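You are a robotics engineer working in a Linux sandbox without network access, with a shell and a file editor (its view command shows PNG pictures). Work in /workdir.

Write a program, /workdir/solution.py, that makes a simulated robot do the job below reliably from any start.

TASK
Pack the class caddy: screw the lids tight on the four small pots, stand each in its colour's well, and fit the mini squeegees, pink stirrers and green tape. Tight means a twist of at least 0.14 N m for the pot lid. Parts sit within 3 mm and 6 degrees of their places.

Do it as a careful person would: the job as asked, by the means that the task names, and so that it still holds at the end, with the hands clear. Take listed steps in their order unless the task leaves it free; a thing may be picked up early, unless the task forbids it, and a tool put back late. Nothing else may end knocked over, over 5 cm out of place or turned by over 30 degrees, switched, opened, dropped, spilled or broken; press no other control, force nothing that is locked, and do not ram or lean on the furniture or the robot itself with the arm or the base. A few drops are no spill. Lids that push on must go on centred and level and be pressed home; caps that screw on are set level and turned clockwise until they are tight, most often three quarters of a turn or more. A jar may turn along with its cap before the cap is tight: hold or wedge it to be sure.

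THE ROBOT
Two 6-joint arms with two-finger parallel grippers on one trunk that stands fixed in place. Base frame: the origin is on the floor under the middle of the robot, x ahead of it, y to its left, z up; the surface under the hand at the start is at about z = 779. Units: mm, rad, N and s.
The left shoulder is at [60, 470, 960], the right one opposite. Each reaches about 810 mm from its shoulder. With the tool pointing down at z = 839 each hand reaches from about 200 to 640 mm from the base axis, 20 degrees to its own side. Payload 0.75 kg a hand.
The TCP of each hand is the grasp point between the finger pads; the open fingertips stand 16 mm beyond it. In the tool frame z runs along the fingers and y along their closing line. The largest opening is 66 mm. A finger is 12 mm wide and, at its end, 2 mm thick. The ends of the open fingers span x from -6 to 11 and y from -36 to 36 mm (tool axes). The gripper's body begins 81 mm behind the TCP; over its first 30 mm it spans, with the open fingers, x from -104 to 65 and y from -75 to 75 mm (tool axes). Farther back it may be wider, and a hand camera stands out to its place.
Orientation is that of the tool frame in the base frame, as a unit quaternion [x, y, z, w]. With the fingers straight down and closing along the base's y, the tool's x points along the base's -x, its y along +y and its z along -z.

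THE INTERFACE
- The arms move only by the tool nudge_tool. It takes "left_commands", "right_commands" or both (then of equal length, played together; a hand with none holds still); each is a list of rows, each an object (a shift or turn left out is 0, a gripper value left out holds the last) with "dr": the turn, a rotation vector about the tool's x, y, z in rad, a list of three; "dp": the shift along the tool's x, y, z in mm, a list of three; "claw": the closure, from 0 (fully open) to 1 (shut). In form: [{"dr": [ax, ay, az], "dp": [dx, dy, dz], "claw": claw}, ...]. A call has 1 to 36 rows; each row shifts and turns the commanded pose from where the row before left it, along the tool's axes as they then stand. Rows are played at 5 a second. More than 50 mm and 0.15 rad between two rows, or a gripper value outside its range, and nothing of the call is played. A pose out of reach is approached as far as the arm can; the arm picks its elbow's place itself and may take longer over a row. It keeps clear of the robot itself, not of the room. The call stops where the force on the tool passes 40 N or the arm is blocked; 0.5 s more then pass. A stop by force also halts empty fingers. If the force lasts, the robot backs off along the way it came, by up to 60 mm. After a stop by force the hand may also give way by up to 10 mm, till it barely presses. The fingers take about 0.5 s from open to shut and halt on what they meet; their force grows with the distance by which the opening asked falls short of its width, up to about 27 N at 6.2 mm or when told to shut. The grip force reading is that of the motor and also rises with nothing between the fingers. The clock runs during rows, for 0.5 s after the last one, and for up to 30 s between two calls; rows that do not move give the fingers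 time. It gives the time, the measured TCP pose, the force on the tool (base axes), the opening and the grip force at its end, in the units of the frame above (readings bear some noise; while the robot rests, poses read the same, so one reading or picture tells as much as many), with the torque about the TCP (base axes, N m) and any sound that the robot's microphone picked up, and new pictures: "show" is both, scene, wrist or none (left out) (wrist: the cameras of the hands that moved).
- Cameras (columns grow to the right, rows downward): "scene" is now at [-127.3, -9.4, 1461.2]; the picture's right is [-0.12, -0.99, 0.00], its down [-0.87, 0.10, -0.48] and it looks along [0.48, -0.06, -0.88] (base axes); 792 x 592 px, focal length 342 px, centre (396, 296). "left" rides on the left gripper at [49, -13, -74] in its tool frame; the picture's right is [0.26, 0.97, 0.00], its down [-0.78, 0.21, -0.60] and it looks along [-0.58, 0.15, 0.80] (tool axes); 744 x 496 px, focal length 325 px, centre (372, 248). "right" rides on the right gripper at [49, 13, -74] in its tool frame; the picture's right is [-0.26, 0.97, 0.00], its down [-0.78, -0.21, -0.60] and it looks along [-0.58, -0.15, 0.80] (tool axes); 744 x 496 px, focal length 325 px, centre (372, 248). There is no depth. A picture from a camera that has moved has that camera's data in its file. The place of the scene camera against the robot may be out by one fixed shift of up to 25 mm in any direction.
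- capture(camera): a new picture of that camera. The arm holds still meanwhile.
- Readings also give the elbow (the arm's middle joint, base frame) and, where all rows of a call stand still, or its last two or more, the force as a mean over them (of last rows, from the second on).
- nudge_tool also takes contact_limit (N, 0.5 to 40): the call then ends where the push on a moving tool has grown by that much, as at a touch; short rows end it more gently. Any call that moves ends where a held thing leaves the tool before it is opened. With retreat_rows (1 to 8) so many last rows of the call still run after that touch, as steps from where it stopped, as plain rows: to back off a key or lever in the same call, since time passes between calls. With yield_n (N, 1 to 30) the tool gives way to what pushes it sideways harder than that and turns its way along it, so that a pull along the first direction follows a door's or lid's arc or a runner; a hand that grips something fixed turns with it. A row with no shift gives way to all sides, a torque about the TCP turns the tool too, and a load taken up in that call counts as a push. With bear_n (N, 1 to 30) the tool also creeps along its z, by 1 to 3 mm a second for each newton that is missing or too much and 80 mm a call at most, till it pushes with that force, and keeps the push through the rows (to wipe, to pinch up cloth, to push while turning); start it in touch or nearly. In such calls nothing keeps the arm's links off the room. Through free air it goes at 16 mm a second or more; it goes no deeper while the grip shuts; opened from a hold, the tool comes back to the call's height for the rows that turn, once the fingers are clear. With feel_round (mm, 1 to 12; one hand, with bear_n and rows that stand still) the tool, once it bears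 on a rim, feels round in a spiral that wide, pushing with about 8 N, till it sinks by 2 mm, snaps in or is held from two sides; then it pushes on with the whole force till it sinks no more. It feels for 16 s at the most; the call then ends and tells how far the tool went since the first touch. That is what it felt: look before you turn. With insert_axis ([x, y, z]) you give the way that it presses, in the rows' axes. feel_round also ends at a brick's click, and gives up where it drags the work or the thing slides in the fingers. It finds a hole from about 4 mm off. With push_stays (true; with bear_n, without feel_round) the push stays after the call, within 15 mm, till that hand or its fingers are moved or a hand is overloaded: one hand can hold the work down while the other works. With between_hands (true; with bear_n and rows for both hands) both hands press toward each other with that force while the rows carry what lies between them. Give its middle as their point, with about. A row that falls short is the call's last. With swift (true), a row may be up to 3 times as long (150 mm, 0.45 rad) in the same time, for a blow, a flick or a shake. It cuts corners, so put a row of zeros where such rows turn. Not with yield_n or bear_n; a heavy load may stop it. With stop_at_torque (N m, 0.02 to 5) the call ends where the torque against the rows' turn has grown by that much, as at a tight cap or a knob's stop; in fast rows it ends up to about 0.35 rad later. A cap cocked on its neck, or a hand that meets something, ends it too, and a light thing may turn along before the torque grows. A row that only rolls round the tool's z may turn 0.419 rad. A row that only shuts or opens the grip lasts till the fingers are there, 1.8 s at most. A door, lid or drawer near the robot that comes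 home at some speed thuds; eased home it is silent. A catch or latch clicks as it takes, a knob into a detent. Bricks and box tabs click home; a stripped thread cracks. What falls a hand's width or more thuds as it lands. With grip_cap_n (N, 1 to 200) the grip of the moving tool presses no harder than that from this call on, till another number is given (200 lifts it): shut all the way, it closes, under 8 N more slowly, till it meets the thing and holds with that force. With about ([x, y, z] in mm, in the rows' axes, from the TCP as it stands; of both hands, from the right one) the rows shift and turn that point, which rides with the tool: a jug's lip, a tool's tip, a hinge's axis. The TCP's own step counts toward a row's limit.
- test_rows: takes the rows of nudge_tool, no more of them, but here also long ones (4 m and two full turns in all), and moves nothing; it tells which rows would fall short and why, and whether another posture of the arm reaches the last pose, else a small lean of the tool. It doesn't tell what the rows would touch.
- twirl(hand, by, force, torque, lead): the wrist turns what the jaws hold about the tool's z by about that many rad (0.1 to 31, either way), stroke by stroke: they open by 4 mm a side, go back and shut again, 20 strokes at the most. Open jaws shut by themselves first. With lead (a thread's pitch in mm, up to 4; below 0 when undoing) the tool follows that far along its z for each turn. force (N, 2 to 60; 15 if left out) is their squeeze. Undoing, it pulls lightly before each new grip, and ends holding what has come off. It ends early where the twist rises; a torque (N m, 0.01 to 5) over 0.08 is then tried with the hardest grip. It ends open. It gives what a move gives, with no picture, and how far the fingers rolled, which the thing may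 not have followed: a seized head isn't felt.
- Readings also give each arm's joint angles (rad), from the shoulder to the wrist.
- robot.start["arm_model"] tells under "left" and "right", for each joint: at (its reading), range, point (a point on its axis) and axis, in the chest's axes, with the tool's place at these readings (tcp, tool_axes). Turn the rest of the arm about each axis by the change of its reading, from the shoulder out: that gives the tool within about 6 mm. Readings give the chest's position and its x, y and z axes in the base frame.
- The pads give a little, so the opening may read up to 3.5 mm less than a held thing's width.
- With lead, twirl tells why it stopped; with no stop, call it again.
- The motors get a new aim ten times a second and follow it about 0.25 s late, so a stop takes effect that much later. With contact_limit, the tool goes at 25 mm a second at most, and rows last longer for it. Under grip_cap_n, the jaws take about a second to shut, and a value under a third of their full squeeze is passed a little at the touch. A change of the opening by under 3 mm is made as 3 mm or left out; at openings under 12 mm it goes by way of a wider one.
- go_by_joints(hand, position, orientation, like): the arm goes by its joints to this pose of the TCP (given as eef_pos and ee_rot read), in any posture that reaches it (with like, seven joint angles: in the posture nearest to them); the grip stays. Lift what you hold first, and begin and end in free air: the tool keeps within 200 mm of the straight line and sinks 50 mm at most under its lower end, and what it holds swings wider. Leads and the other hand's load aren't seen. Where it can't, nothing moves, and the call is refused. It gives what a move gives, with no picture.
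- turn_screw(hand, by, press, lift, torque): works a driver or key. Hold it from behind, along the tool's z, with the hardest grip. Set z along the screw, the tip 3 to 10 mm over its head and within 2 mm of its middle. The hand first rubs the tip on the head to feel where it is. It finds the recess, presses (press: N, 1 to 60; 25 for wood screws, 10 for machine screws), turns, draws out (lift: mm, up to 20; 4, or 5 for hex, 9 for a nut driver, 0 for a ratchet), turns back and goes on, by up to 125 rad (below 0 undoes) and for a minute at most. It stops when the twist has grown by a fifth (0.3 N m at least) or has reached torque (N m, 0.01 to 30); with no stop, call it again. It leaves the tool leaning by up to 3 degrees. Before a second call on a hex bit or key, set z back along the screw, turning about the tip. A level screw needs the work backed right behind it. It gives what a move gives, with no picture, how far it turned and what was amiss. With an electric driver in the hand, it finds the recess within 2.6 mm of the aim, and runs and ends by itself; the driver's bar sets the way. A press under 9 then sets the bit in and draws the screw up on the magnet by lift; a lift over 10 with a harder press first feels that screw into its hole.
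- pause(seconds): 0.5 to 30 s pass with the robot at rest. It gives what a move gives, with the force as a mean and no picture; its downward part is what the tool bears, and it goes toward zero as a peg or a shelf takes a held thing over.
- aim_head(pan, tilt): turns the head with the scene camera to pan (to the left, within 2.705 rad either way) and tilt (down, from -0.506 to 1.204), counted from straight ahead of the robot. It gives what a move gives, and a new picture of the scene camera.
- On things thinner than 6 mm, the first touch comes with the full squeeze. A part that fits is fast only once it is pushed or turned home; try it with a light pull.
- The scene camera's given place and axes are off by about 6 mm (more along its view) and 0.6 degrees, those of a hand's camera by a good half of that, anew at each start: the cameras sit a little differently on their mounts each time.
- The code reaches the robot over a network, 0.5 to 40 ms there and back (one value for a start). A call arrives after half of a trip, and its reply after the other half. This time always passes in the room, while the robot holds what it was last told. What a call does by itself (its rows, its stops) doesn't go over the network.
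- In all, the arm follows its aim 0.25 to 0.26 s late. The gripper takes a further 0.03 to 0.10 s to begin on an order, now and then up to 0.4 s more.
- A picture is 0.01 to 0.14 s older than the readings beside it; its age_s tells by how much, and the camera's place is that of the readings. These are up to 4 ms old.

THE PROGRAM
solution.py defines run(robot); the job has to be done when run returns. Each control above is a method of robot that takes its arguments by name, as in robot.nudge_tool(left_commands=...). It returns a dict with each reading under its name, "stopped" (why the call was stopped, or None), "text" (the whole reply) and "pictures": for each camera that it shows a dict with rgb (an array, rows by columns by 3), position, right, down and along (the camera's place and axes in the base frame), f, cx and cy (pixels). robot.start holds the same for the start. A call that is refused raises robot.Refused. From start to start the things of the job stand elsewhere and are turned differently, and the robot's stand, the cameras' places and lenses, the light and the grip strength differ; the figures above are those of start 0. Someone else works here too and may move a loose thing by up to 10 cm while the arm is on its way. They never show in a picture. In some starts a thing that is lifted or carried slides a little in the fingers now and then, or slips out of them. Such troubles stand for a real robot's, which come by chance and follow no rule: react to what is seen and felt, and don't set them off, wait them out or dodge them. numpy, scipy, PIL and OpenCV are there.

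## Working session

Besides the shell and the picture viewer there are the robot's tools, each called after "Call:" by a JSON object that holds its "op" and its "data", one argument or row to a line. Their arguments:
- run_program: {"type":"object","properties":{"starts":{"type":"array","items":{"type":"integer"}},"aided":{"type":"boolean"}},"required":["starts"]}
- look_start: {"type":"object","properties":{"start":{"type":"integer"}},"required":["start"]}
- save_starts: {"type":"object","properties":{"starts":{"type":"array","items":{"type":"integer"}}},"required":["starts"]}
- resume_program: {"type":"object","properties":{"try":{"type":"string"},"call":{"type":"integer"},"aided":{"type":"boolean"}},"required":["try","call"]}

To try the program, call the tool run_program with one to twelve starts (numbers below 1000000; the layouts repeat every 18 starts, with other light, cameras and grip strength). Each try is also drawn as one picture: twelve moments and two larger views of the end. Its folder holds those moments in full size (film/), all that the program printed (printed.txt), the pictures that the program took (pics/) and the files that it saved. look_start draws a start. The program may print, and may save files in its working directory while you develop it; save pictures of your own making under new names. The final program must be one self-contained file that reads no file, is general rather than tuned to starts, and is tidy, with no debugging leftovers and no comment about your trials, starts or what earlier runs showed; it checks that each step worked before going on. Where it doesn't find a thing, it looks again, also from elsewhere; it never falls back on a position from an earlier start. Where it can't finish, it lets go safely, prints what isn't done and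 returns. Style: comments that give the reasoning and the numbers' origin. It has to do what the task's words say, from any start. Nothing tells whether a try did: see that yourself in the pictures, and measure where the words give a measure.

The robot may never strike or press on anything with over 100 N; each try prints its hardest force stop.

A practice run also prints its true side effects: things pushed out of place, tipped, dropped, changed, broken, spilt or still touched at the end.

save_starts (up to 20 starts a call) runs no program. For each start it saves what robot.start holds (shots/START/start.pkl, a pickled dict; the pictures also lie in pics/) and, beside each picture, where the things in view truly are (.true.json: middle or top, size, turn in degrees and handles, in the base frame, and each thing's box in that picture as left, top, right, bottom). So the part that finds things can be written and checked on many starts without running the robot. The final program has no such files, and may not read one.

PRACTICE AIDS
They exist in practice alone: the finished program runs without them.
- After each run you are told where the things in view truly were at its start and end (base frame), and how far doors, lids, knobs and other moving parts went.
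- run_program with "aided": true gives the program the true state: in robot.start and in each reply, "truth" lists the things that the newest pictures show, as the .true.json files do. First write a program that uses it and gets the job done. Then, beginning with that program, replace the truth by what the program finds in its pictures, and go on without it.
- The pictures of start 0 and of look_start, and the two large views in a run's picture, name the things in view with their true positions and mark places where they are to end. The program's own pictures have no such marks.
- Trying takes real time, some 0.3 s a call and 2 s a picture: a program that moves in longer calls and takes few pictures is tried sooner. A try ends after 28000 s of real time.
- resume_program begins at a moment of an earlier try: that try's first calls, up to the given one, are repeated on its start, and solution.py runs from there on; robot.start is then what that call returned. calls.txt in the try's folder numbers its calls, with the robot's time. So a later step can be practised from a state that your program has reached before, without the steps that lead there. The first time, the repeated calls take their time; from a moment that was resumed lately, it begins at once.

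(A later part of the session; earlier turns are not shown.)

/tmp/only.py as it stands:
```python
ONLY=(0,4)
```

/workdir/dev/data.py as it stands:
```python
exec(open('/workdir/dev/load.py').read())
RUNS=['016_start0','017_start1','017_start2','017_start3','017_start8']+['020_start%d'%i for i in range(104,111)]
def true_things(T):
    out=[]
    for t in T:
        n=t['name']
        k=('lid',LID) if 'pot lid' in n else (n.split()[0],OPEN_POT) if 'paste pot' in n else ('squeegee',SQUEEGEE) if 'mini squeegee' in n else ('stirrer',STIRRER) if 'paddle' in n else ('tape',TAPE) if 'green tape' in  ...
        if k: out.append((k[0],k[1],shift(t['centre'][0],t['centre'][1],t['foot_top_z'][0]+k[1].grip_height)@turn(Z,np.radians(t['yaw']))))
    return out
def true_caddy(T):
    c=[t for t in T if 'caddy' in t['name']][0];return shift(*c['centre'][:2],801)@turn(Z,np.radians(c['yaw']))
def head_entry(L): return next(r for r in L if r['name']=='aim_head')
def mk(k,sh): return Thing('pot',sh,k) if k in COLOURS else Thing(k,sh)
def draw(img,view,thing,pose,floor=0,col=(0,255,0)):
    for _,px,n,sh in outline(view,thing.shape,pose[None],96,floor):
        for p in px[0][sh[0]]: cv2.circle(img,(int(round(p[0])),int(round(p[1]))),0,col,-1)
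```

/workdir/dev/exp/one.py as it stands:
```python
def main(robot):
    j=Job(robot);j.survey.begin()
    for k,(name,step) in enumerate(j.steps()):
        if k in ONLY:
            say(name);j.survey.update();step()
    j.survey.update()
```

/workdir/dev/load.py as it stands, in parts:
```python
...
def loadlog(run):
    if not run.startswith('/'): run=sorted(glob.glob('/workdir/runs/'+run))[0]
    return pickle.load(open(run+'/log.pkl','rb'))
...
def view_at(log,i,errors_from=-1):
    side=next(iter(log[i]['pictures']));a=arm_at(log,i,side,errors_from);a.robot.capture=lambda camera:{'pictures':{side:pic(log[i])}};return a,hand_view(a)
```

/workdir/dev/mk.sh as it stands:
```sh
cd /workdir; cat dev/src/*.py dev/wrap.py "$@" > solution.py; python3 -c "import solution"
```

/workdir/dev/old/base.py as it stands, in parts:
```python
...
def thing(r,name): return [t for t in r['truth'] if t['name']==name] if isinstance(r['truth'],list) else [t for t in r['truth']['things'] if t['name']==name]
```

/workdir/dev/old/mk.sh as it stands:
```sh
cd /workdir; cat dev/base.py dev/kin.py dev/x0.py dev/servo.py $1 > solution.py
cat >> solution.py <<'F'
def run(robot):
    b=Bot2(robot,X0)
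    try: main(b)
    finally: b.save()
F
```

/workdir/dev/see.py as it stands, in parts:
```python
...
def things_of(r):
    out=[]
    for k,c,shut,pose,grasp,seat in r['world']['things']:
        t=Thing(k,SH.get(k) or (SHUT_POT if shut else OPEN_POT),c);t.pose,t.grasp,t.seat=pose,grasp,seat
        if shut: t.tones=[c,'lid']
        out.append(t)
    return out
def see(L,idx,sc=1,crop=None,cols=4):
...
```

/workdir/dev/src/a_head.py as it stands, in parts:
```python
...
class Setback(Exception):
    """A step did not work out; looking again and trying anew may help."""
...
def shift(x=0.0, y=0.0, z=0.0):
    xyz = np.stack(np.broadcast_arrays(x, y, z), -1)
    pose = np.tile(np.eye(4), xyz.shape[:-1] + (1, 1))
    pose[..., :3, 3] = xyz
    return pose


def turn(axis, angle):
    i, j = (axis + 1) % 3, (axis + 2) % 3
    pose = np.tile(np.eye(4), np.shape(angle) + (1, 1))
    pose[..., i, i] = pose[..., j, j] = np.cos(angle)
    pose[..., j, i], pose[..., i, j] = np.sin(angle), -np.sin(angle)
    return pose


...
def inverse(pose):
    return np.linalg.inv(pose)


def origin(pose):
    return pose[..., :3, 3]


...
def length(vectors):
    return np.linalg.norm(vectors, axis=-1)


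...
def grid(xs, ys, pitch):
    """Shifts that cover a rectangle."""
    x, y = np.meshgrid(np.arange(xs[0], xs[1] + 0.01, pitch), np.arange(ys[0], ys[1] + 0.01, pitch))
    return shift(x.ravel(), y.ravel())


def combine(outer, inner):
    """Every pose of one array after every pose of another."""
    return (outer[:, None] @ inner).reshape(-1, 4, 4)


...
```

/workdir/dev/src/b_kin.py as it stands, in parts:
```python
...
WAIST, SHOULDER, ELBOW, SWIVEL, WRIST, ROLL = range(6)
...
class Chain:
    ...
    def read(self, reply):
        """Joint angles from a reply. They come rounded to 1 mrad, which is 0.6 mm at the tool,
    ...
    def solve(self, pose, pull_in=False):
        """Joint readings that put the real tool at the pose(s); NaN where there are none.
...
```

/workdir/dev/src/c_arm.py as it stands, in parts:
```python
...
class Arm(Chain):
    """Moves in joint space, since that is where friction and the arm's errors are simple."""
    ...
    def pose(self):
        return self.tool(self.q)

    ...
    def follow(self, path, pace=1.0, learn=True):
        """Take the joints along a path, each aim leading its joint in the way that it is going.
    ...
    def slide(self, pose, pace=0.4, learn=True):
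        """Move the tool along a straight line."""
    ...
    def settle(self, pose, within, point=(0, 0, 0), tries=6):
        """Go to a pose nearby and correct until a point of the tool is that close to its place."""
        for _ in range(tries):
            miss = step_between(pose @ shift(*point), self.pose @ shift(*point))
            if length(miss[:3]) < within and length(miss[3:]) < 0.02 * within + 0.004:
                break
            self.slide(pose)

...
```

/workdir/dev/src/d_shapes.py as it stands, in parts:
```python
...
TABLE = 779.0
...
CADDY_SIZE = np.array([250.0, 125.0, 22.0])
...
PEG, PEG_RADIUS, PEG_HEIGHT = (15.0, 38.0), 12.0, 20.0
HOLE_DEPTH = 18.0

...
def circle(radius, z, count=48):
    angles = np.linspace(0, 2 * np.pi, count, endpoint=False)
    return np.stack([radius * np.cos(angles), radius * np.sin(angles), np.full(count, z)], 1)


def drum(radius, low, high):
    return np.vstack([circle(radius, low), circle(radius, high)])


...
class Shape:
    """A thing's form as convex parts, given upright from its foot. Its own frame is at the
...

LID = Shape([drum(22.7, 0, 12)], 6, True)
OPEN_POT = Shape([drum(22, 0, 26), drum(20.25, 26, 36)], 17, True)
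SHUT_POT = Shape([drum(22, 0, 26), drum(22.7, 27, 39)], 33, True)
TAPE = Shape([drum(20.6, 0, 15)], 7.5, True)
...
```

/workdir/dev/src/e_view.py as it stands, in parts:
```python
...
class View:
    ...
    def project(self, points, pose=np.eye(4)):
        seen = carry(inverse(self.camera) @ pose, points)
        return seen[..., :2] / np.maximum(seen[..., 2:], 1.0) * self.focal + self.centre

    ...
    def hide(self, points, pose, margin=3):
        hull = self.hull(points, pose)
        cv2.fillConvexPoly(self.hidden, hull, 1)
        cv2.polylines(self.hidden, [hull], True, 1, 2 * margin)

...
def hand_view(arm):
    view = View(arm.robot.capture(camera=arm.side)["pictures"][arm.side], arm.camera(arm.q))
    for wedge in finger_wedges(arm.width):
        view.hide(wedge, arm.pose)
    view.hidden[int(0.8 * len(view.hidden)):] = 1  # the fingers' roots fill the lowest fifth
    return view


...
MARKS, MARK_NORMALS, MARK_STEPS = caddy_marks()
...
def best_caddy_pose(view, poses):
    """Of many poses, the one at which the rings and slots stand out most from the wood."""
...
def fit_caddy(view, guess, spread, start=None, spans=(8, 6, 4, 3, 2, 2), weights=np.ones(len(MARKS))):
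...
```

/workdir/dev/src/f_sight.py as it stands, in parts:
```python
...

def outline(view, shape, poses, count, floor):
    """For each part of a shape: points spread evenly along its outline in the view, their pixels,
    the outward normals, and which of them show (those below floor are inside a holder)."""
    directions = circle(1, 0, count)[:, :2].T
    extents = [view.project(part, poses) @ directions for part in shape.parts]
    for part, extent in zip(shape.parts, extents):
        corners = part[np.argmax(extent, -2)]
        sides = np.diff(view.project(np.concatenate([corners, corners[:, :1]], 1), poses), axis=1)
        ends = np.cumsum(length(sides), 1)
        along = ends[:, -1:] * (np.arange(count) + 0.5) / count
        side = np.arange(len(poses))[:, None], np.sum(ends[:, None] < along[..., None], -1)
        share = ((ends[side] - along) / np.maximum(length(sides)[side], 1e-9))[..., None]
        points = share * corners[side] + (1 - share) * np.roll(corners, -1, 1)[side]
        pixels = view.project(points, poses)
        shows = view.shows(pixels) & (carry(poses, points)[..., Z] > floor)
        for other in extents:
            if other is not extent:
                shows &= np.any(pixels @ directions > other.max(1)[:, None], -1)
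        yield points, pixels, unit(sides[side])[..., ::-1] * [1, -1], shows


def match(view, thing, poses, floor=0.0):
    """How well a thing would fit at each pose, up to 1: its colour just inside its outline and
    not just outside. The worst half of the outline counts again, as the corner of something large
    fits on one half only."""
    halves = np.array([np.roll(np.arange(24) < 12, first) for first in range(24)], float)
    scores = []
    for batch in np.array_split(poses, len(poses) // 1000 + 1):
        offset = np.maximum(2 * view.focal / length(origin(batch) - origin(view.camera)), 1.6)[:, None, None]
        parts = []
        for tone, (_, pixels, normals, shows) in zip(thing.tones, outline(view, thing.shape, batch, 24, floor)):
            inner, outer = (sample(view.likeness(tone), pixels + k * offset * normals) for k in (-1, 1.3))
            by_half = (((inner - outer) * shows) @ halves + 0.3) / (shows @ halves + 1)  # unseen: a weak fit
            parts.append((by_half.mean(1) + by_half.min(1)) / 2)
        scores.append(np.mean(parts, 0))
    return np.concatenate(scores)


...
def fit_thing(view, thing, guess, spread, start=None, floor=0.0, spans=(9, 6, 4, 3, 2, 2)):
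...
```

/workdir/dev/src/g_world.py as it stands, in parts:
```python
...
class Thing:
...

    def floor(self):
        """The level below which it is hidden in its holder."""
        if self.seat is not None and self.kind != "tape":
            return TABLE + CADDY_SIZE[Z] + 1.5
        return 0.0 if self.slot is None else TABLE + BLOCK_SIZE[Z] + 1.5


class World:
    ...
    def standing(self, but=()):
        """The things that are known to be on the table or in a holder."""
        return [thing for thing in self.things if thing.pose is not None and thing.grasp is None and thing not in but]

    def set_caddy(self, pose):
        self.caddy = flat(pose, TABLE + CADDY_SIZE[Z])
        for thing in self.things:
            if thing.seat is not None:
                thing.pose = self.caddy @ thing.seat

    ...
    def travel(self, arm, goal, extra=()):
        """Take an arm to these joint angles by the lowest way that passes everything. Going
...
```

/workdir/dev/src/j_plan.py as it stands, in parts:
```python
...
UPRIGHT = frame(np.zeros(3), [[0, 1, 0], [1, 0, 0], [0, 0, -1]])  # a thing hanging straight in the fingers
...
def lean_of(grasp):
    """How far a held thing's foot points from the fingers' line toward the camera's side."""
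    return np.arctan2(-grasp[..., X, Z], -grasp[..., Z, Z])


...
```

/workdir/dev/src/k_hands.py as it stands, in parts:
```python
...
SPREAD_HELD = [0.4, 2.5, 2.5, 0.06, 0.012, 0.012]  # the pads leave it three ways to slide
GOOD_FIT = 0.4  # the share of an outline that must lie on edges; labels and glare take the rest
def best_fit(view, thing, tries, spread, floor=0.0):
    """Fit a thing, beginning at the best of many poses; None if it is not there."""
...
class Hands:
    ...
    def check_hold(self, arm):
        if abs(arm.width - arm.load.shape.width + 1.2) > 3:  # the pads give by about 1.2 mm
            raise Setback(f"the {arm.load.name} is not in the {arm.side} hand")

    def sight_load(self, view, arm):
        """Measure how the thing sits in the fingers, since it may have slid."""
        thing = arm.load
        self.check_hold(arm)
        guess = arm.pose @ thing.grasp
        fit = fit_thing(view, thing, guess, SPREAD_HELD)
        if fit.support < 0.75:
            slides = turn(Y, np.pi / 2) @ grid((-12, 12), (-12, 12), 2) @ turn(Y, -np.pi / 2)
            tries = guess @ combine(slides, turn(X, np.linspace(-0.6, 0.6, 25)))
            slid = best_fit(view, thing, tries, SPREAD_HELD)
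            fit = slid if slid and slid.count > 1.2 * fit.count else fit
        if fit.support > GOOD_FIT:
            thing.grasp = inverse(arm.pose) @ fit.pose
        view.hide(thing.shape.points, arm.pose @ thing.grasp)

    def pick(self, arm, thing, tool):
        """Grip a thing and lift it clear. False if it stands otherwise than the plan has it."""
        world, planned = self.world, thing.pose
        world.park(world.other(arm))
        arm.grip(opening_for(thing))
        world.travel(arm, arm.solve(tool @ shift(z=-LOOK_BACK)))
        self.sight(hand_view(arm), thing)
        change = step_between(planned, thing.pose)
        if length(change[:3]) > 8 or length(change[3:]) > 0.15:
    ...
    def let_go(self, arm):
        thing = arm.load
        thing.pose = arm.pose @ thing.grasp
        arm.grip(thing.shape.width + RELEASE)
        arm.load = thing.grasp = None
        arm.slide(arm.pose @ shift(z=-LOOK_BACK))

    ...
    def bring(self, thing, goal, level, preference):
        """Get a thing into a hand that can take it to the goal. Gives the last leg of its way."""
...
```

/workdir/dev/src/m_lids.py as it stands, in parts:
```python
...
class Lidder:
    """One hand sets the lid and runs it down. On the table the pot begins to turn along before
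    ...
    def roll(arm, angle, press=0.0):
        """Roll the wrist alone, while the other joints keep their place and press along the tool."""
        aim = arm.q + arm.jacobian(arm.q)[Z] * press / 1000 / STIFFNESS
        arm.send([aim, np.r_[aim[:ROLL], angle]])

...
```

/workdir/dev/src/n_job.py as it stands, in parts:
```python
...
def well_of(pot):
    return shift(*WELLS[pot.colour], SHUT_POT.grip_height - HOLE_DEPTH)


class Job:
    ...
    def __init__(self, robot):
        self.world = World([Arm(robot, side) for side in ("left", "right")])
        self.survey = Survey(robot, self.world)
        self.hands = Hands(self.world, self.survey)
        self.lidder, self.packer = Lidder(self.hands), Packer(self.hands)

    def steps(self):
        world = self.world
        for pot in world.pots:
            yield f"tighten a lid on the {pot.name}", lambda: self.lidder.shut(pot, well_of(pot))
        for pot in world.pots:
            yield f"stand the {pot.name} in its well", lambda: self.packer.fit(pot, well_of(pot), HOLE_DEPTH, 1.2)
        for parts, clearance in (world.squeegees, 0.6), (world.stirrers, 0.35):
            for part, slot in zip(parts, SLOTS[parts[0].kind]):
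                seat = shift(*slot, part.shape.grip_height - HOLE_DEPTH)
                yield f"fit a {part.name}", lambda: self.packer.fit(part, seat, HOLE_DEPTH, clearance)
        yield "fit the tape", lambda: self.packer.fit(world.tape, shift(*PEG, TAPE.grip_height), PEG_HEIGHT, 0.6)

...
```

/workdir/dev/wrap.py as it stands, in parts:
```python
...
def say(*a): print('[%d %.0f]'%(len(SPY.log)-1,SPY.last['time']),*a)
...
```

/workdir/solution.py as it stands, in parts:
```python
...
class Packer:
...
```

View /tmp/ov.png

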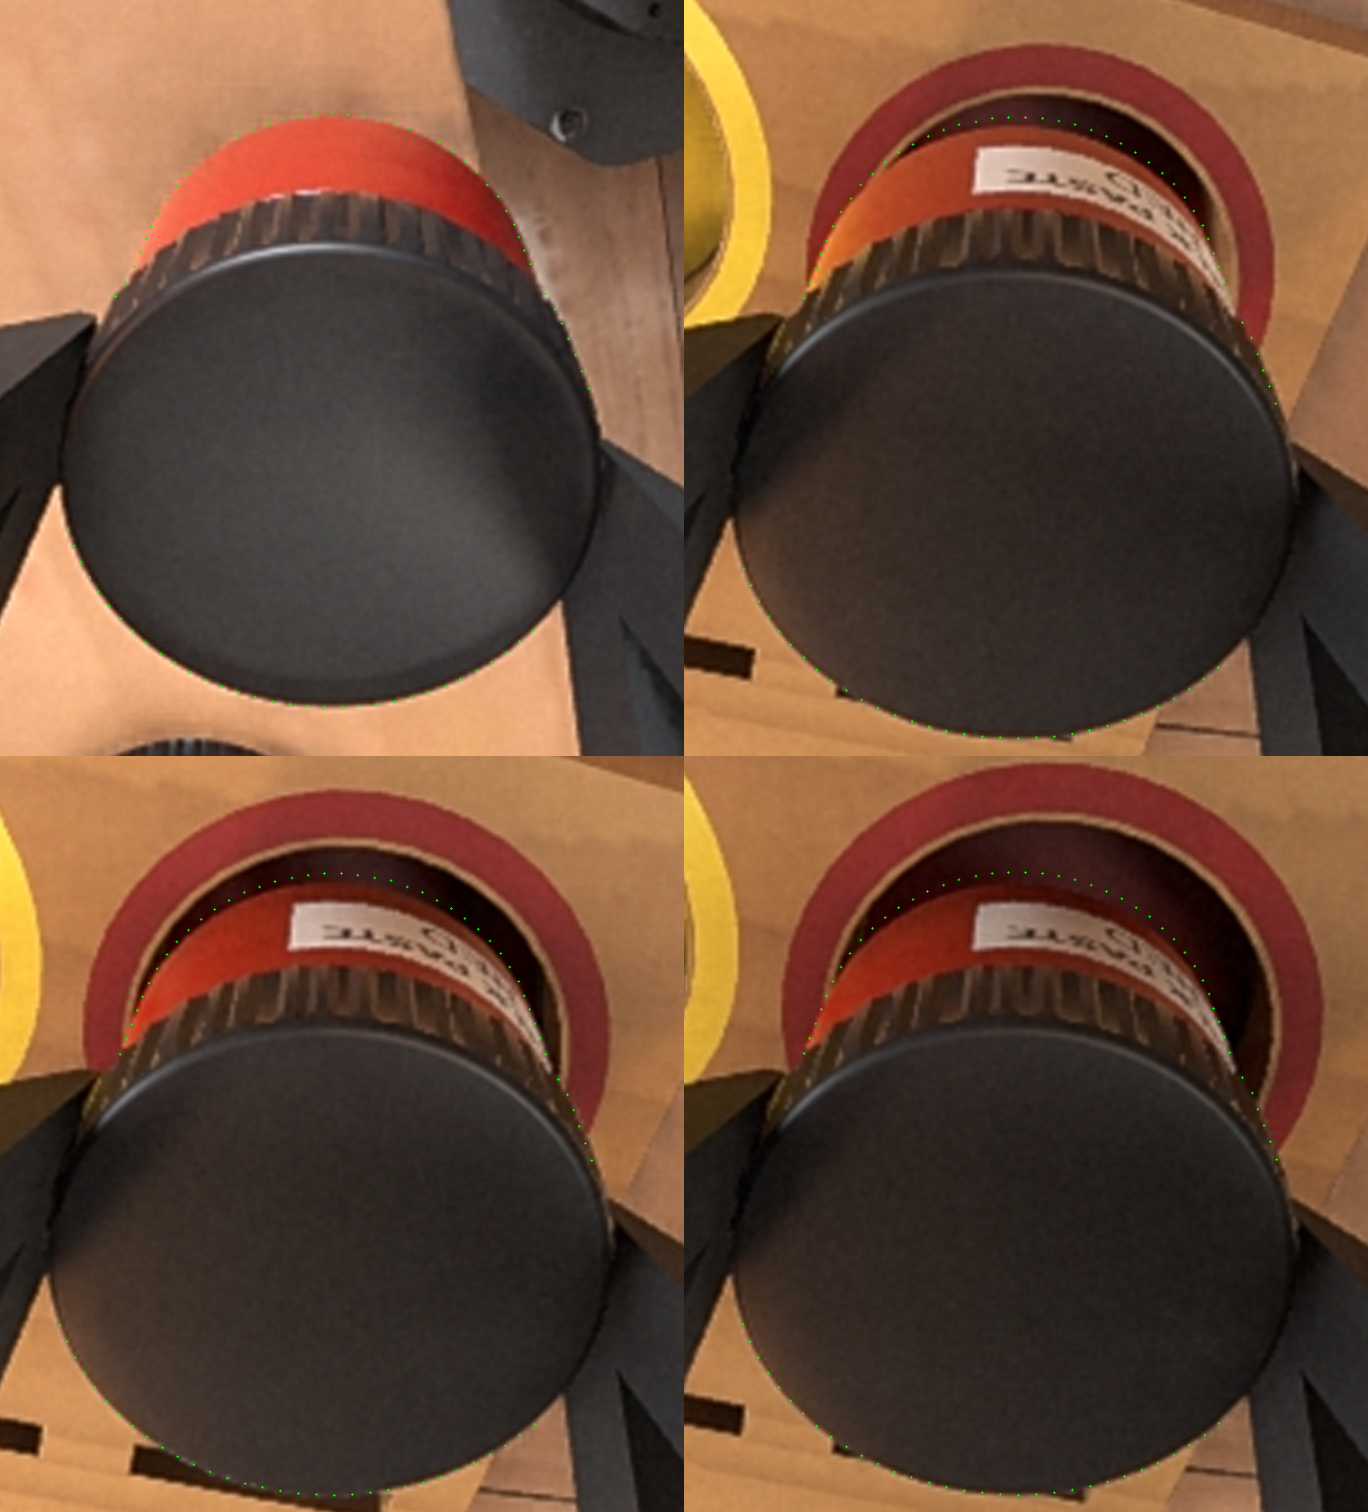

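```bash
cd /workdir; python3 - <<'E'
import re
p='dev/src/f_sight.py';s=open(p).read()
s=s.replace('''def outline(view, shape, poses, count, floor):
    """For each part of a shape: points''','''def outline(view, thing, poses, count, floor):
    """For each part of a thing: points''')
s=s.replace('''    extents = [view.project(part, poses) @ directions for part in shape.parts]
    for part, extent in zip(shape.parts, extents):''','''    extents = [view.project(part, poses) @ directions for part in thing.shape.parts]
    for part, extent, tone in zip(thing.shape.parts, extents, thing.tones):''')
s=s.replace("            if other is not extent:\n","            if other is not extent and tone != \"lid\":  # a lid stands out against its pot too\n")
s=s.replace("outline(view, thing.shape,","outline(view, thing,")
open(p,'w').write(s)
E
sed -i 's/outline(view,thing.shape,/outline(view,thing,/' dev/data.py
cat > /tmp/a.py <<'E'
__name__='x'
exec(open('/workdir/dev/see.py').read())
L=loadlog('022_start0');T=[]
def mkshape(r,f,h,rb,ch,H):
    return Shape([np.vstack([circle(rb-ch,0),drum(rb,ch,26)]),np.vstack([drum(r,H-h,H-f),circle(r-f,H)])],H-6,True)
for par in (22.7,0.01,12,22,0.01,39),(22.7,1,12,22,1.5,39),(22.7,1.5,12,22,1.5,39),(22.5,1,12,22,1.5,39),(22.7,1,11,22,1.5,39),(22.7,1,13,22,1.5,39),(22.7,1,12,22,1.5,38),(22.7,1,12,21.5,1.5,39):
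  print(par)
  for i,j in (116,116),(138,138),(145,138):
    a,v=view_at(L,i);t=things_of(L[j])[0];t.shape=mkshape(*par)
    g=a.pose@shift(*origin(t.grasp))@UPRIGHT
    f=fit_thing(v,t,g,[0.4,2.5,2.5,0.002,0.002,0.002],floor=g[2,3]-7.5)
    gr=inverse(a.pose)@f.pose;print('   ',i,'lid only',origin(gr),'%.2f %d'%(f.support,f.count),end='')
    f=fit_thing(v,t,f.pose,SPREAD_HELD,spans=(4,3,2,2))
    gr=inverse(a.pose)@f.pose;print('  full',origin(gr),'%.3f %.2f %d'%(lean_of(gr),f.support,f.count))
E
python3 /tmp/a.py
```

```text
(22.7, 0.01, 12, 22, 0.01, 39)
    116 lid only [ 0.38  0.1  13.26] 0.86 60  full [ 0.29  0.1  13.48] -0.010 0.86 92
    138 lid only [ 0.58 -0.    8.56] 0.86 57  full [0.67 0.02 8.34] 0.010 0.59 62
    145 lid only [0.71 0.01 8.34] 0.82 45  full [ 0.54 -0.02  8.47] -0.001 0.66 69
(22.7, 1, 12, 22, 1.5, 39)
    116 lid only [ 0.81  0.05 11.83] 0.89 62  full [ 0.78  0.06 11.91] -0.004 0.89 95
    138 lid only [ 1.02 -0.08  7.14] 0.87 58  full [ 1.17 -0.07  6.75] 0.018 0.64 67
    145 lid only [ 1.   -0.08  7.08] 0.82 55  full [ 1.09 -0.05  6.91] 0.008 0.71 73
(22.7, 1.5, 12, 22, 1.5, 39)
    116 lid only [ 1.03  0.02 11.09] 0.96 67  full [ 0.98  0.04 11.22] -0.006 0.92 98
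    138 lid only [ 1.2  -0.11  6.47] 0.90 60  full [ 1.38 -0.11  6.06] 0.017 0.63 66
    145 lid only [ 1.21 -0.11  6.39] 0.85 56  full [ 1.27 -0.11  6.26] 0.007 0.68 70
(22.5, 1, 12, 22, 1.5, 39)
    116 lid only [ 1.21 -0.06 11.15] 0.87 61  full [ 1.11 -0.05 11.39] -0.012 0.85 92
    138 lid only [ 1.41 -0.17  6.51] 0.85 57  full [ 1.54 -0.16  6.25] 0.010 0.62 65
    145 lid only [ 1.4  -0.18  6.45] 0.79 52  full [ 1.4  -0.18  6.43] 0.000 0.68 71
(22.7, 1, 11, 22, 1.5, 39)
    116 lid only [ 1.24 -0.   11.36] 0.99 69  full [ 1.11 -0.   11.69] -0.015 0.92 98
    138 lid only [ 1.43 -0.13  6.74] 0.92 61  full [ 1.52 -0.13  6.55] 0.006 0.63 66
    145 lid only [ 1.41 -0.14  6.7 ] 0.86 57  full [ 1.42 -0.12  6.7 ] -0.003 0.74 76
(22.7, 1, 13, 22, 1.5, 39)
    116 lid only [ 0.38  0.1  12.28] 0.86 60  full [ 0.4   0.09 12.16] 0.008 0.89 96
    138 lid only [ 0.57 -0.    7.57] 0.86 57  full [0.84 0.02 6.86] 0.032 0.59 62
    145 lid only [0.67 0.01 7.39] 0.80 44  full [0.69 0.07 7.09] 0.023 0.63 66
(22.7, 1, 12, 22, 1.5, 38)
    116 lid only [ 0.81  0.05 11.83] 0.89 62  full [ 0.84  0.05 11.76] 0.003 0.90 96
    138 lid only [ 1.02 -0.08  7.14] 0.87 58  full [ 1.27 -0.1   6.49] 0.028 0.62 64
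    145 lid only [ 1.   -0.08  7.08] 0.82 55  full [ 1.13 -0.06  6.75] 0.021 0.69 71
(22.7, 1, 12, 21.5, 1.5, 39)
    116 lid only [ 0.81  0.05 11.83] 0.89 62  full [ 0.93  0.05 11.51] 0.015 0.93 99
    138 lid only [ 1.02 -0.08  7.14] 0.87 58  full [ 1.33 -0.11  6.35] 0.036 0.59 61
    145 lid only [ 1.   -0.08  7.08] 0.82 55  full [ 1.22 -0.07  6.54] 0.026 0.67 70
```

```bash
cd /workdir; python3 - <<'E'
p='dev/src/d_shapes.py';s=open(p).read()
s=s.replace('''def drum(radius, low, high):
    return np.vstack([circle(radius, low), circle(radius, high)])
''','''def drum(radius, low, high, chamfer=0.0):
    ends = [circle(radius - chamfer, low), circle(radius - chamfer, high)] if chamfer else []
    return np.vstack([circle(radius, low + chamfer), circle(radius, high - chamfer)] + ends)
''')
s=s.replace('''LID = Shape([drum(22.7, 0, 12)], 6, True)
OPEN_POT = Shape([drum(22, 0, 26), drum(20.25, 26, 36)], 17, True)
SHUT_POT = Shape([drum(22, 0, 26), drum(22.7, 27, 39)], 33, True)''','''LID = Shape([drum(22.7, 0, 12, 0.8)], 6, True)
OPEN_POT = Shape([drum(22, 0, 27, 1.5), drum(20.25, 26, 36)], 17, True)
SHUT_POT = Shape([drum(22, 0, 27, 1.5), drum(22.7, 27, 39, 0.8)], 33, True)''')
open(p,'w').write(s)
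E
cat > /tmp/a.py <<'E'
__name__='x'
exec(open('/workdir/dev/see.py').read())
L=loadlog('022_start0');T=[]
for i,j in (98,116),(116,116),(138,138),(145,138),(147,138),(155,138),(162,138),(169,138):
    if not L[i]['pictures']: i=next(k for k in range(i-4,i+4) if L[k]['pictures'])
    a,v=view_at(L,i);t=things_of(L[j])[0]
    g=a.pose@shift(*origin(t.grasp))@UPRIGHT
    f=fit_thing(v,t,g,[0.4,2.5,2.5,0.002,0.002,0.002],floor=g[2,3]-7.5)
    gr=inverse(a.pose)@f.pose;print(i,'fixed',origin(gr),'%.2f %d'%(f.support,f.count),end='')
    f=fit_thing(v,t,g,[0.4,2.5,2.5,0.1,0.012,0.012],floor=g[2,3]-7.5)
    gr=inverse(a.pose)@f.pose;print(' free',origin(gr),'%.3f %.2f %d'%(lean_of(gr),f.support,f.count),'sd %.3f'%np.sqrt(np.linalg.inv(f.information+np.diag(1/np.square([0.4,2.5,2.5,0.1,0.012,0.012])))[3,3]),end='')
    f=fit_thing(v,t,f.pose,SPREAD_HELD,spans=(3,2,2))
    gr=inverse(a.pose)@f.pose;print('  full',origin(gr),'%.3f %.2f %d'%(lean_of(gr),f.support,f.count))
E
python3 /tmp/a.py
```

```text
97 fixed [ 1.11 -0.04 11.62] 0.71 50 free [ 0.98 -0.06 11.99] -0.016 0.67 47 sd 0.024  full [ 1.06 -0.05 11.79] -0.010 0.72 77
116 fixed [ 1.07  0.02 11.74] 0.97 68 free [ 1.07  0.04 11.75] -0.002 0.97 68 sd 0.018  full [ 0.96  0.04 11.99] -0.011 0.90 96
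138 fixed [ 1.25 -0.11  7.11] 0.91 60 free [ 1.25 -0.08  7.18] -0.005 0.91 60 sd 0.017  full [ 1.41 -0.08  6.85] 0.007 0.62 65
145 fixed [ 1.25 -0.11  7.04] 0.86 57 free [ 1.11 -0.06  7.42] -0.025 0.77 51 sd 0.021  full [ 1.27 -0.09  7.02] -0.001 0.72 75
147 fixed [ 1.25 -0.09  7.07] 0.88 58 free [ 1.3  -0.09  6.98] 0.004 0.86 57 sd 0.017  full [ 1.2  -0.07  7.17] -0.005 0.62 65
155 fixed [ 1.26 -0.09  6.99] 0.91 60 free [ 1.26 -0.06  7.03] -0.004 0.94 62 sd 0.017  full [ 1.26 -0.04  7.07] -0.008 0.65 68
162 fixed [ 1.1  -0.02  7.25] 0.86 57 free [ 1.26 -0.12  6.71] 0.027 0.89 59 sd 0.015  full [ 1.26 -0.14  6.68] 0.030 0.64 67
169 fixed [ 2.   -0.16  4.91] 0.89 57 free [ 1.67 -0.03  6.17] -0.079 0.88 58 sd 0.021  full [ 1.79 -0.    5.66] -0.046 0.76 76
```

```bash
cd /workdir; python3 - <<'E'
p='dev/src/k_hands.py';s=open(p).read()
a=s.index("    def sight_load(");b=s.index("    def pick(")
s=s[:a]+'''    def sight_load(self, view, arm, floor=0.0):
        """Measure how the thing sits in the fingers, since it may have slid."""
        thing, seen = arm.load, arm.load.clearest()
        self.check_hold(arm)
        guess = arm.pose @ thing.grasp
        fit = fit_thing(view, seen, guess, SPREAD_HELD, floor=floor)
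        if fit.support < 0.75:
            slides = turn(Y, np.pi / 2) @ grid((-12, 12), (-12, 12), 2) @ turn(Y, -np.pi / 2)
            tries = guess @ combine(slides, turn(X, np.linspace(-0.6, 0.6, 25)))
            slid = best_fit(view, seen, tries, SPREAD_HELD, floor)
            fit = slid if slid and slid.count > 1.2 * fit.count else fit
        if fit.support > GOOD_FIT:
            if seen is not thing:  # the rest of it is now known well enough to find its edges
                fit = fit_thing(view, thing, fit.pose, SPREAD_HELD, floor=floor, spans=(3, 2, 2))
            thing.grasp = inverse(arm.pose) @ fit.pose
        view.hide(thing.shape.points, arm.pose @ thing.grasp)

'''+s[b:]
open(p,'w').write(s)
p='dev/src/g_world.py';s=open(p).read()
s=s.replace('''    def floor(self):''','''    def clearest(self):
        """What to look for: of a shut pot the lid, as its well has the pot's own colour."""
        return Thing("lid", LID) if self.shape is SHUT_POT else self

    def floor(self):''')
open(p,'w').write(s)
E
cat > dev/src/l_pack.py <<'E'


# ---------------------------------------------------------------------------------------------
# Fitting things into the caddy
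# ---------------------------------------------------------------------------------------------

CADDY_TOP = TABLE + CADDY_SIZE[Z]
HOVER = 3.0  # the last look is taken with the thing this far over its hole


def tip_in_sight(arm, grasp):
    """A thin part whose foot leans away from the camera is hidden by its own head."""
    return 15.0 * (lean_of(grasp) < -0.2)


def any_grip(arm, grasp):
    return 0.0


def sight_caddy(view, world, seat):
    """Place the caddy as this view has it. Marks near the seat count most, so that what is wrong
    with the arm's calibration is the same for the seat and for the thing above it."""
    for thing in world.standing():
        view.hide(thing.shape.points, thing.pose)
    weights = 0.2 + 1 / (1 + np.square(length(MARKS[:, :2] - origin(seat)[:2]) / 25))
    start = best_caddy_pose(view, world.caddy @ grid((-8, 8), (-8, 8), 1))
    fit = fit_caddy(view, world.caddy, [4, 4, 0.8, 0.004, 0.004, 0.02], start, (5, 4, 3, 2, 2), weights)
    if fit.support < GOOD_FIT or fit.count < 20:
        raise Setback("the caddy is not where it was seen")
    world.set_caddy(fit.pose)
    return fit.pose


class Fitting:
    """Takes a thing to its seat: by eye as far as that goes, and then by feel.
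    Heights are those of the thing's foot over the mouth of its hole, or the top of its peg."""

    def __init__(self, hands, thing, seat):
        self.hands, self.world, self.thing, self.seat = hands, hands.world, thing, seat
        self.depth = PEG_HEIGHT if thing.kind == "tape" else HOLE_DEPTH
        self.foot = shift(z=-thing.shape.grip_height)
        leg = hands.bring(thing, self.world.caddy @ seat, CADDY_TOP, any_grip if thing.shape.is_round else tip_in_sight)
        self.arm, self.caddy = leg.arm, self.world.caddy
        self.mouth = inverse(self.caddy) @ leg.pose @ self.foot @ shift(z=self.depth)  # turned as the arm likes it

    def tool_at(self, height, x=0.0, y=0.0):
        return self.caddy @ self.mouth @ shift(x, y, height) @ inverse(self.thing.grasp @ self.foot)

    def foot_place(self):
        return origin(inverse(self.caddy @ self.mouth) @ self.arm.pose @ self.thing.grasp @ self.foot)

    def look(self, floor=0.0):
        view = hand_view(self.arm)
        self.hands.sight_load(view, self.arm, floor)
        self.caddy = sight_caddy(view, self.world, self.seat)

    def hover(self):
        self.arm.settle(self.tool_at(HOVER), 0.6, origin(self.thing.grasp @ self.foot))
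        self.look()

    def weave(self, press, radius, turns=2):
        angles = np.arange(1, 6 * turns + 1) * np.pi / 3
        radii = radius * angles / angles[-1]
        self.arm.follow(self.arm.solve(self.tool_at(-press, radii * np.cos(angles), radii * np.sin(angles))), learn=False)

    def run(self):
        arm, thing = self.arm, self.thing
        self.world.travel(arm, arm.solve(self.tool_at(14)))
        self.look()
        for _ in range(10):
            self.hover()
            say('hover', self.foot_place())
            if length(self.foot_place()[:2]) > 1.3:
                continue
            arm.slide(self.tool_at(-4), learn=False)
            say('down', self.foot_place())
            if self.foot_place()[Z] > -2.5:
                self.weave(4, 2)
                say('weave', self.foot_place())
            if self.foot_place()[Z] < -2.5:
                break
            arm.slide(shift(z=HOVER) @ arm.pose, learn=False)
        else:
            raise Setback(f"the {thing.name} would not go into its place")
        arm.slide(self.tool_at(-self.depth - 4), learn=False)
        say('home', self.foot_place())
        self.look(CADDY_TOP + 1.5)
        say('seen', self.foot_place())
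        self.hands.let_go(arm)
        thing.seat = self.seat
        thing.pose = self.world.caddy @ self.seat
        hand_view(arm)
E
python3 - <<'E'
p='/workdir/dev/src/n_job.py';s=open(p).read()
s=s.replace("self.lidder, self.packer = Lidder(self.hands), Packer(self.hands)","self.lidder = Lidder(self.hands)")
s=s.replace("self.packer.fit(pot, well_of(pot), HOLE_DEPTH, 1.2)","Fitting(self.hands, pot, well_of(pot)).run()")
s=s.replace("self.packer.fit(part, seat, HOLE_DEPTH, clearance)","Fitting(self.hands, part, seat).run()")
s=s.replace("self.packer.fit(world.tape, shift(*PEG, TAPE.grip_height), PEG_HEIGHT, 0.6)","Fitting(self.hands, world.tape, shift(*PEG, TAPE.grip_height)).run()")
open(p,'w').write(s)
E
echo 'ONLY=(0,4,8,10,11,12)' > /tmp/only.py; sh dev/mk.sh dev/exp/one.py /tmp/only.py
```

```text
(no output)
```

Call:
{"op": "run_program", "data": {
  "starts": [0],
  "aided": true
}}

```text
start 0: the program ran to its end; ended at 458 s after 330 calls; force stops 0; side effects: none; picture: runs/023_start0/film.png
truly, at the start (base frame, mm): class caddy middle [438.0, 44.0, 800.0], turned -97.0 degrees; red paste pot middle [280.0, 167.0, 797.0], turned 171.0 degrees; yellow paste pot middle [415.0, 285.0, 797.0], turned -96.0 degrees; white paste pot middle [312.0, 288.0, 797.0], turned -155.0 degrees; blue paste pot middle [489.0, 253.0, 797.0], turned -1.0 degrees; mini squeegee middle [400.0, -193.0, 810.0], turned -100.0 degrees; paddle stirrer middle [390.0, -249.0, 826.0], turned -100.0 degrees; mini squeegee middle [449.0, -202.0, 810.0], turned -100.0 degrees; paddle stirrer middle [439.0, -258.0, 826.0], turned -100.0 degrees; green tape roll middle [266.0, -225.0, 786.0], turned -122.0 degrees; pot lid middle [281.0, 90.0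, 785.0], turned -164.0 degrees; pot lid middle [219.0, -5.0, 785.0], turned -126.0 degrees; pot lid middle [235.0, 234.0, 785.0], turned 173.0 degrees; pot lid middle [279.0, -95.0, 785.0], turned -61.0 degrees; drying block middle [421.0, -221.0, 793.0], turned -100.0 degrees; backing sheet middle [672.0, 110.0, 779.0], its own corners [[522.0, 340.0, 779.0], [522.0, -120.0, 779.0], [822.0, -120.0, 779.0], [822.0, 340.0, 779.0]], 100% lying open
truly, at the end (base frame, mm): class caddy middle [438.0, 44.0, 800.0], turned -96.0 degrees; red paste pot middle [421.0, 136.0, 804.0], turned -155.0 degrees; yellow paste pot middle [415.0, 285.0, 797.0], turned -96.0 degrees; white paste pot middle [312.0, 288.0, 797.0], turned -155.0 degrees; blue paste pot middle [489.0, 253.0, 797.0], turned -1.0 degrees; mini squeegee middle [489.0, 133.0, 812.0], turned -96.0 degrees; paddle stirrer middle [472.0, -29.0, 828.0], turned -96.0 degrees; mini squeegee middle [447.0, -204.0, 810.0], turned -101.0 degrees; paddle stirrer middle [467.0, -62.0, 828.0], turned 84.0 degrees; green tape roll middle [474.0, 25.0, 808.0], turned 83.0 degrees; pot lid middle [281.0, 90.0, 785.0], turned -164.0 degrees; pot lid middle [421.0, 136.0, 819.0], turned -49.0 degrees; pot lid middle [235.0, 234.0, 785.0], turned 173.0 degrees; pot lid middle [279.0, -95.0, 785.0], turned -61.0 degrees; drying block middle [418.0, -223.0, 793.0], turned -101.0 degrees; screen transfer middle [703.0, -450.0, 789.0], its own corners [[556.0, -221.0, 789.0], [556.0, -678.0, 789.0], [850.0, -678.0, 789.0], [850.0, -221.0, 789.0]], 99% lying open
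[61 114] tighten a lid on the red pot
[77 139] lid grasp [ 1.21  0.01 12.98] -0.018191655859707716 pot [279.06 165.97 795.01]
[86 146] set [ 1.12 -1.17  1.27]
[87 150] stroke 1 sank 1.443052987088663 0.009317045758758358
[91 158] wound 0.8798269888079631
[92 162] stroke 2 sank 2.2411488138986897 0.008813354866838985
[99 179] free 0.04902645531404293 [-0.06, -0.05, 0.03]
[106 191] holder width 42.3
[107 192] twist -2.40 0.000 0.02 -0.1
[108 193] twist -2.11 0.041 0.1 -0.04
[109 194] twist -1.82 0.004 0.1 -0.02
[110 195] twist -1.52 -0.023 0.09 -0.05
[111 196] twist -1.23 -0.016 0.08 -0.06
[112 197] twist -0.93 0.022 0.07 -0.1
[113 198] twist -0.64 0.016 0.08 -0.08
[114 199] twist -0.36 0.212 0.24 -0.15
[115 200] twist -0.29 0.236 0.34 -0.17
[116 200] twist -0.22 0.216 0.31 -0.15
[117 201] twist -0.16 0.362 0.41 -0.17
[128 219] stand the red pot in its well
[155 248] hover [0.21 0.57 3.1 ]
[156 249] down [-1.59  0.   -0.54]
[157 252] weave [ 0.63 -0.04 -2.55]
[158 253] home [ -0.89   0.9  -14.62]
[159 253] seen [ -0.9    0.56 -14.42]
[162 256] fit a squeegee
[205 318] hover [-0.58  0.77  3.51]
[206 319] down [-1.51 -0.71 -0.42]
[207 322] weave [ 0.75 -0.24 -2.61]
[208 323] home [ -0.88  -1.73 -15.36]
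[209 323] seen [ -0.71   0.3  -14.92]
[212 326] fit a stirrer
[233 348] hover [0.58 0.21 4.48]
[234 349] down [ 0.45 -0.9  -3.58]
[235 350] home [  1.25  -5.33 -13.58]
[236 350] seen [ -0.33   0.22 -13.57]
[239 353] fit a stirrer
[260 381] hover [-0.31 -0.2   5.54]
[261 382] down [-1.31  2.94  1.81]
[262 385] weave [-0.01  1.39 -1.8 ]
[270 390] hover [-0.46 -1.42  4.2 ]
[273 392] hover [ 0.1  -0.45  3.06]
[274 393] down [-0.29  0.79 -1.4 ]
[275 396] weave [ 1.19 -0.44 -3.39]
[276 397] home [ -1.45   2.95 -12.76]
[277 397] seen [ -1.14  -1.69 -13.5 ]
[280 400] fit the tape
[304 432] hover [-1.32 -0.84  3.57]
[311 437] hover [1.13 0.5  3.13]
[312 438] down [ 1.48  0.69 -1.7 ]
[313 441] weave [ 1.5   0.92 -1.92]
[321 446] hover [-0.58  0.62  4.76]
[322 447] down [ 1.62 -0.2  -4.14]
[323 448] home [  0.16   0.57 -20.47]
[324 448] seen [  0.14   0.26 -20.28]
[330 458] end; cpu 28 pictures 66
```

```bash
cd /workdir; sed -i 's/^HOLE_DEPTH = 18.0/HOLE_DEPTH = 15.0/' dev/src/d_shapes.py
python3 - <<'E'
import pickle
L=pickle.load(open('/workdir/runs/023_start0/log.pkl','rb'))
s=L[0];am=s['arm_model']
print([ (i,L[i]['args']) for i in range(115,120)])
open('/workdir/dev/exp/strip.py','w').write('''
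ARM_MODEL=%r
class FR:
    def __init__(s,r):
        s.r=r; s.start=dict(r.start); s.start['arm_model']=ARM_MODEL
        p=dict(position=[0,0,0],right=[1,0,0],down=[0,1,0],along=[0,0,1]); s.start['pictures']={'left':p,'right':p}
    def nudge_tool(s,**k): return s.r.nudge_tool(**k)
def main(robot):
    fr=FR(robot);arms=[Arm(fr,x) for x in('left','right')]
    arm=min(arms,key=lambda a:a.pose[2,2]);h=arms[arm is arms[0]]
    arm.aim_q=arm.aim_q.copy()
    def go(d,n,tag):
        out=[]
        for _ in range(n):
            Lidder.roll(arm,arm.q[ROLL]+d+np.sign(d)*abs(arm.aim_q[ROLL]-arm.q[ROLL])*(np.sign(d)==np.sign(arm.aim_q[ROLL]-arm.q[ROLL])))
            out.append('%%.2f:%%.2f/%%.2f'%%(arm.q[ROLL],(arm.aim_q[ROLL]-arm.q[ROLL])*10,arm.reply[arm.side+'_ft_torque'][2]))
            if 'crack' in arm.reply['text']: out.append('CRACK');break
        say(tag,' '.join(out))
    go(-0.05,18,'undo')
    go(0.08,36,'tighten')
'''%am)
E
sh dev/mk.sh dev/exp/strip.py
```

```text
[(115, {'left_commands': 2}), (116, {'left_commands': 2}), (117, {'left_commands': 2}), (118, {'left_commands': 2}), (119, {'right_commands': 2})]
```

Call:
{"op": "resume_program", "data": {
  "try": "023_start0",
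  "call": 118,
  "aided": true
}}

```text
start 0: the program crashed; ended at 244 s after 41 calls; force stops 0; side effects: kit pot red is still touched; picture: runs/024_start0/film.png
truly, at the start (base frame, mm): class caddy middle [438.0, 44.0, 800.0], turned -97.0 degrees; red paste pot middle [280.0, 167.0, 797.0], turned 171.0 degrees; yellow paste pot middle [415.0, 285.0, 797.0], turned -96.0 degrees; white paste pot middle [312.0, 288.0, 797.0], turned -155.0 degrees; blue paste pot middle [489.0, 253.0, 797.0], turned -1.0 degrees; mini squeegee middle [400.0, -193.0, 810.0], turned -100.0 degrees; paddle stirrer middle [390.0, -249.0, 826.0], turned -100.0 degrees; mini squeegee middle [449.0, -202.0, 810.0], turned -100.0 degrees; paddle stirrer middle [439.0, -258.0, 826.0], turned -100.0 degrees; green tape roll middle [266.0, -225.0, 786.0], turned -122.0 degrees; pot lid middle [281.0, 90.0, 785.0], turned -164.0 degrees; pot lid middle [219.0, -5.0, 785.0], turned -126.0 degrees; pot lid middle [235.0, 234.0, 785.0], turned 173.0 degrees; pot lid middle [279.0, -95.0, 785.0], turned -61.0 degrees; drying block middle [421.0, -221.0, 793.0], turned -100.0 degrees; backing sheet middle [672.0, 110.0, 779.0], its own corners [[522.0, 340.0, 779.0], [522.0, -120.0, 779.0], [822.0, -120.0, 779.0], [822.0, 340.0, 779.0]], 100% lying open
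truly, at the end (base frame, mm): class caddy middle [438.0, 44.0, 800.0], turned -97.0 degrees; red paste pot middle [257.0, 146.0, 884.0], turned 124.0 degrees; yellow paste pot middle [415.0, 285.0, 797.0], turned -96.0 degrees; white paste pot middle [312.0, 288.0, 797.0], turned -155.0 degrees; blue paste pot middle [489.0, 253.0, 797.0], turned -1.0 degrees; mini squeegee middle [449.0, -202.0, 810.0], turned -100.0 degrees; paddle stirrer middle [439.0, -258.0, 826.0], turned -100.0 degrees; green tape roll middle [266.0, -225.0, 786.0], turned -122.0 degrees; pot lid middle [281.0, 90.0, 785.0], turned -164.0 degrees; pot lid middle [257.0, 145.0, 899.0], turned -130.0 degrees; pot lid middle [235.0, 234.0, 785.0], turned 173.0 degrees; pot lid middle [279.0, -95.0, 785.0], turned -61.0 degrees; drying block middle [421.0, -221.0, 793.0], turned -100.0 degrees; backing sheet middle [672.0, 110.0, 779.0], its own corners [[522.0, 340.0, 779.0], [522.0, -120.0, 779.0], [822.0, -120.0, 779.0], [822.0, 340.0, 779.0]], 100% lying open
[18 220] undo -0.18:-0.31/-0.15 -0.22:-0.45/-0.30 -0.28:-0.35/-0.27 -0.32:-0.38/-0.35 -0.38:-0.36/-0.18 -0.43:-0.32/-0.15 -0.48:-0.31/-0.19 -0.53:-0.27/-0.12 -0.59:-0.23/-0.15 -0.64:-0.20/-0.04 -0.70:-0.15/0.00 -0.75:-0.14/0.01 -0.80:-0.15/0.02 -0.85:-0.13/0.01 -0.90:-0.14/0.00 -0.95:-0.15/-0.04 -0.99:-0.17/-0.01 -1.05:-0.14/0.03
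   !! call 41 stopped in row 2 (left hand): the held thing left the tool; the commanded pose is now the measured one
[41 244] end; cpu 0 pictures 0
Traceback (most recent call last):
  File "solution.py", line 1720, in run
    try: (globals().get('main') or _run)(SPY)
         ~~~~~~~~~~~~~~~~~~~~~~~~~~~~~~~^^^^^
  File "solution.py", line 1751, in main
    go(0.08,36,'tighten')
    ~~^^^^^^^^^^^^^^^^^^^
  File "solution.py", line 1746, in go
    Lidder.roll(arm,arm.q[ROLL]+d+np.sign(d)*abs(arm.aim_q[ROLL]-arm.q[ROLL])*(np.sign(d)==np.sign(arm.aim_q[ROLL]-arm.q[ROLL])))
    ~~~~~~~~~~~^^^^^^^^^^^^^^^^^^^^^^^^^^^^^^^^^^^^^^^^^^^^^^^^^^^^^^^^^^^^^^^^^^^^^^^^^^^^^^^^^^^^^^^^^^^^^^^^^^^^^^^^^^^^^^^^^^
  File "solution.py", line 1542, in roll
    arm.send([aim, np.r_[aim[:ROLL], angle]])
    ~~~~~~~~^^^^^^^^^^^^^^^^^^^^^^^^^^^^^^^^^
  File "solution.py", line 275, in send
    self.play(rows + [{}] * (len(rows) > 2))  # after a longer move the arm needs a row to come to rest
    ~~~~~~~~~^^^^^^^^^^^^^^^^^^^^^^^^^^^^^^^
  File "solution.py", line 257, in play
    raise Halted(self.reply["stopped"])
<run_path>.Halted: stopped in row 2 (left hand): the held thing left the tool; the commanded pose is now the measured one
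```

```bash
cd /workdir; python3 - <<'E'
import pickle
L=pickle.load(open('/workdir/runs/024_start0/log.pkl','rb'))
for r in L[19:]: print(r['left_joint angles'][-1],r['left_ft_torque'][2],r['right_ft_torque'][2],r['left_width'],r['right_width'],[m for m in r['more'] if 'sound' in m or 'crack' in m],end=' | ')
E
```

```text
0.967 0.01 0.02 44.4 41.7 [] | 0.888 -0.01 0.02 44.4 41.7 [] | 0.808 0.05 -0.03 44.4 41.7 [] | 0.724 0.06 -0.03 44.4 41.7 [] | 0.651 0.08 -0.07 44.4 41.7 [] | 0.578 0.09 -0.03 44.4 41.7 [] | 0.501 0.16 -0.07 44.4 41.7 [] | 0.421 0.16 -0.1 44.4 41.7 [] | 0.346 0.28 -0.09 44.4 41.7 [] | 0.269 0.28 -0.13 44.4 41.7 [] | 0.222 0.51 -0.33 44.4 41.7 [] | 0.141 0.56 -0.31 44.7 41.7 [] | 0.038 0.39 -0.34 44.4 41.7 [] | -0.017 0.51 -0.39 44.4 41.7 [] | -0.119 0.42 -0.3 44.4 40.5 [] | -0.197 0.32 -0.22 44.4 40.2 [] | -0.258 0.5 -0.37 44.4 39.6 [] | -0.358 0.43 -0.43 43.5 39.6 [] | -0.466 0.11 -0.24 42.9 39.6 [] | -0.553 0.12 -0.2 41.4 39.6 [] | -0.632 0.12 -0.23 40.5 39.6 [] | -0.74 -0.15 0.01 33.6 39.6 [] | -0.827 -0.04 -0.01 0.0 39.6 [] | 
```

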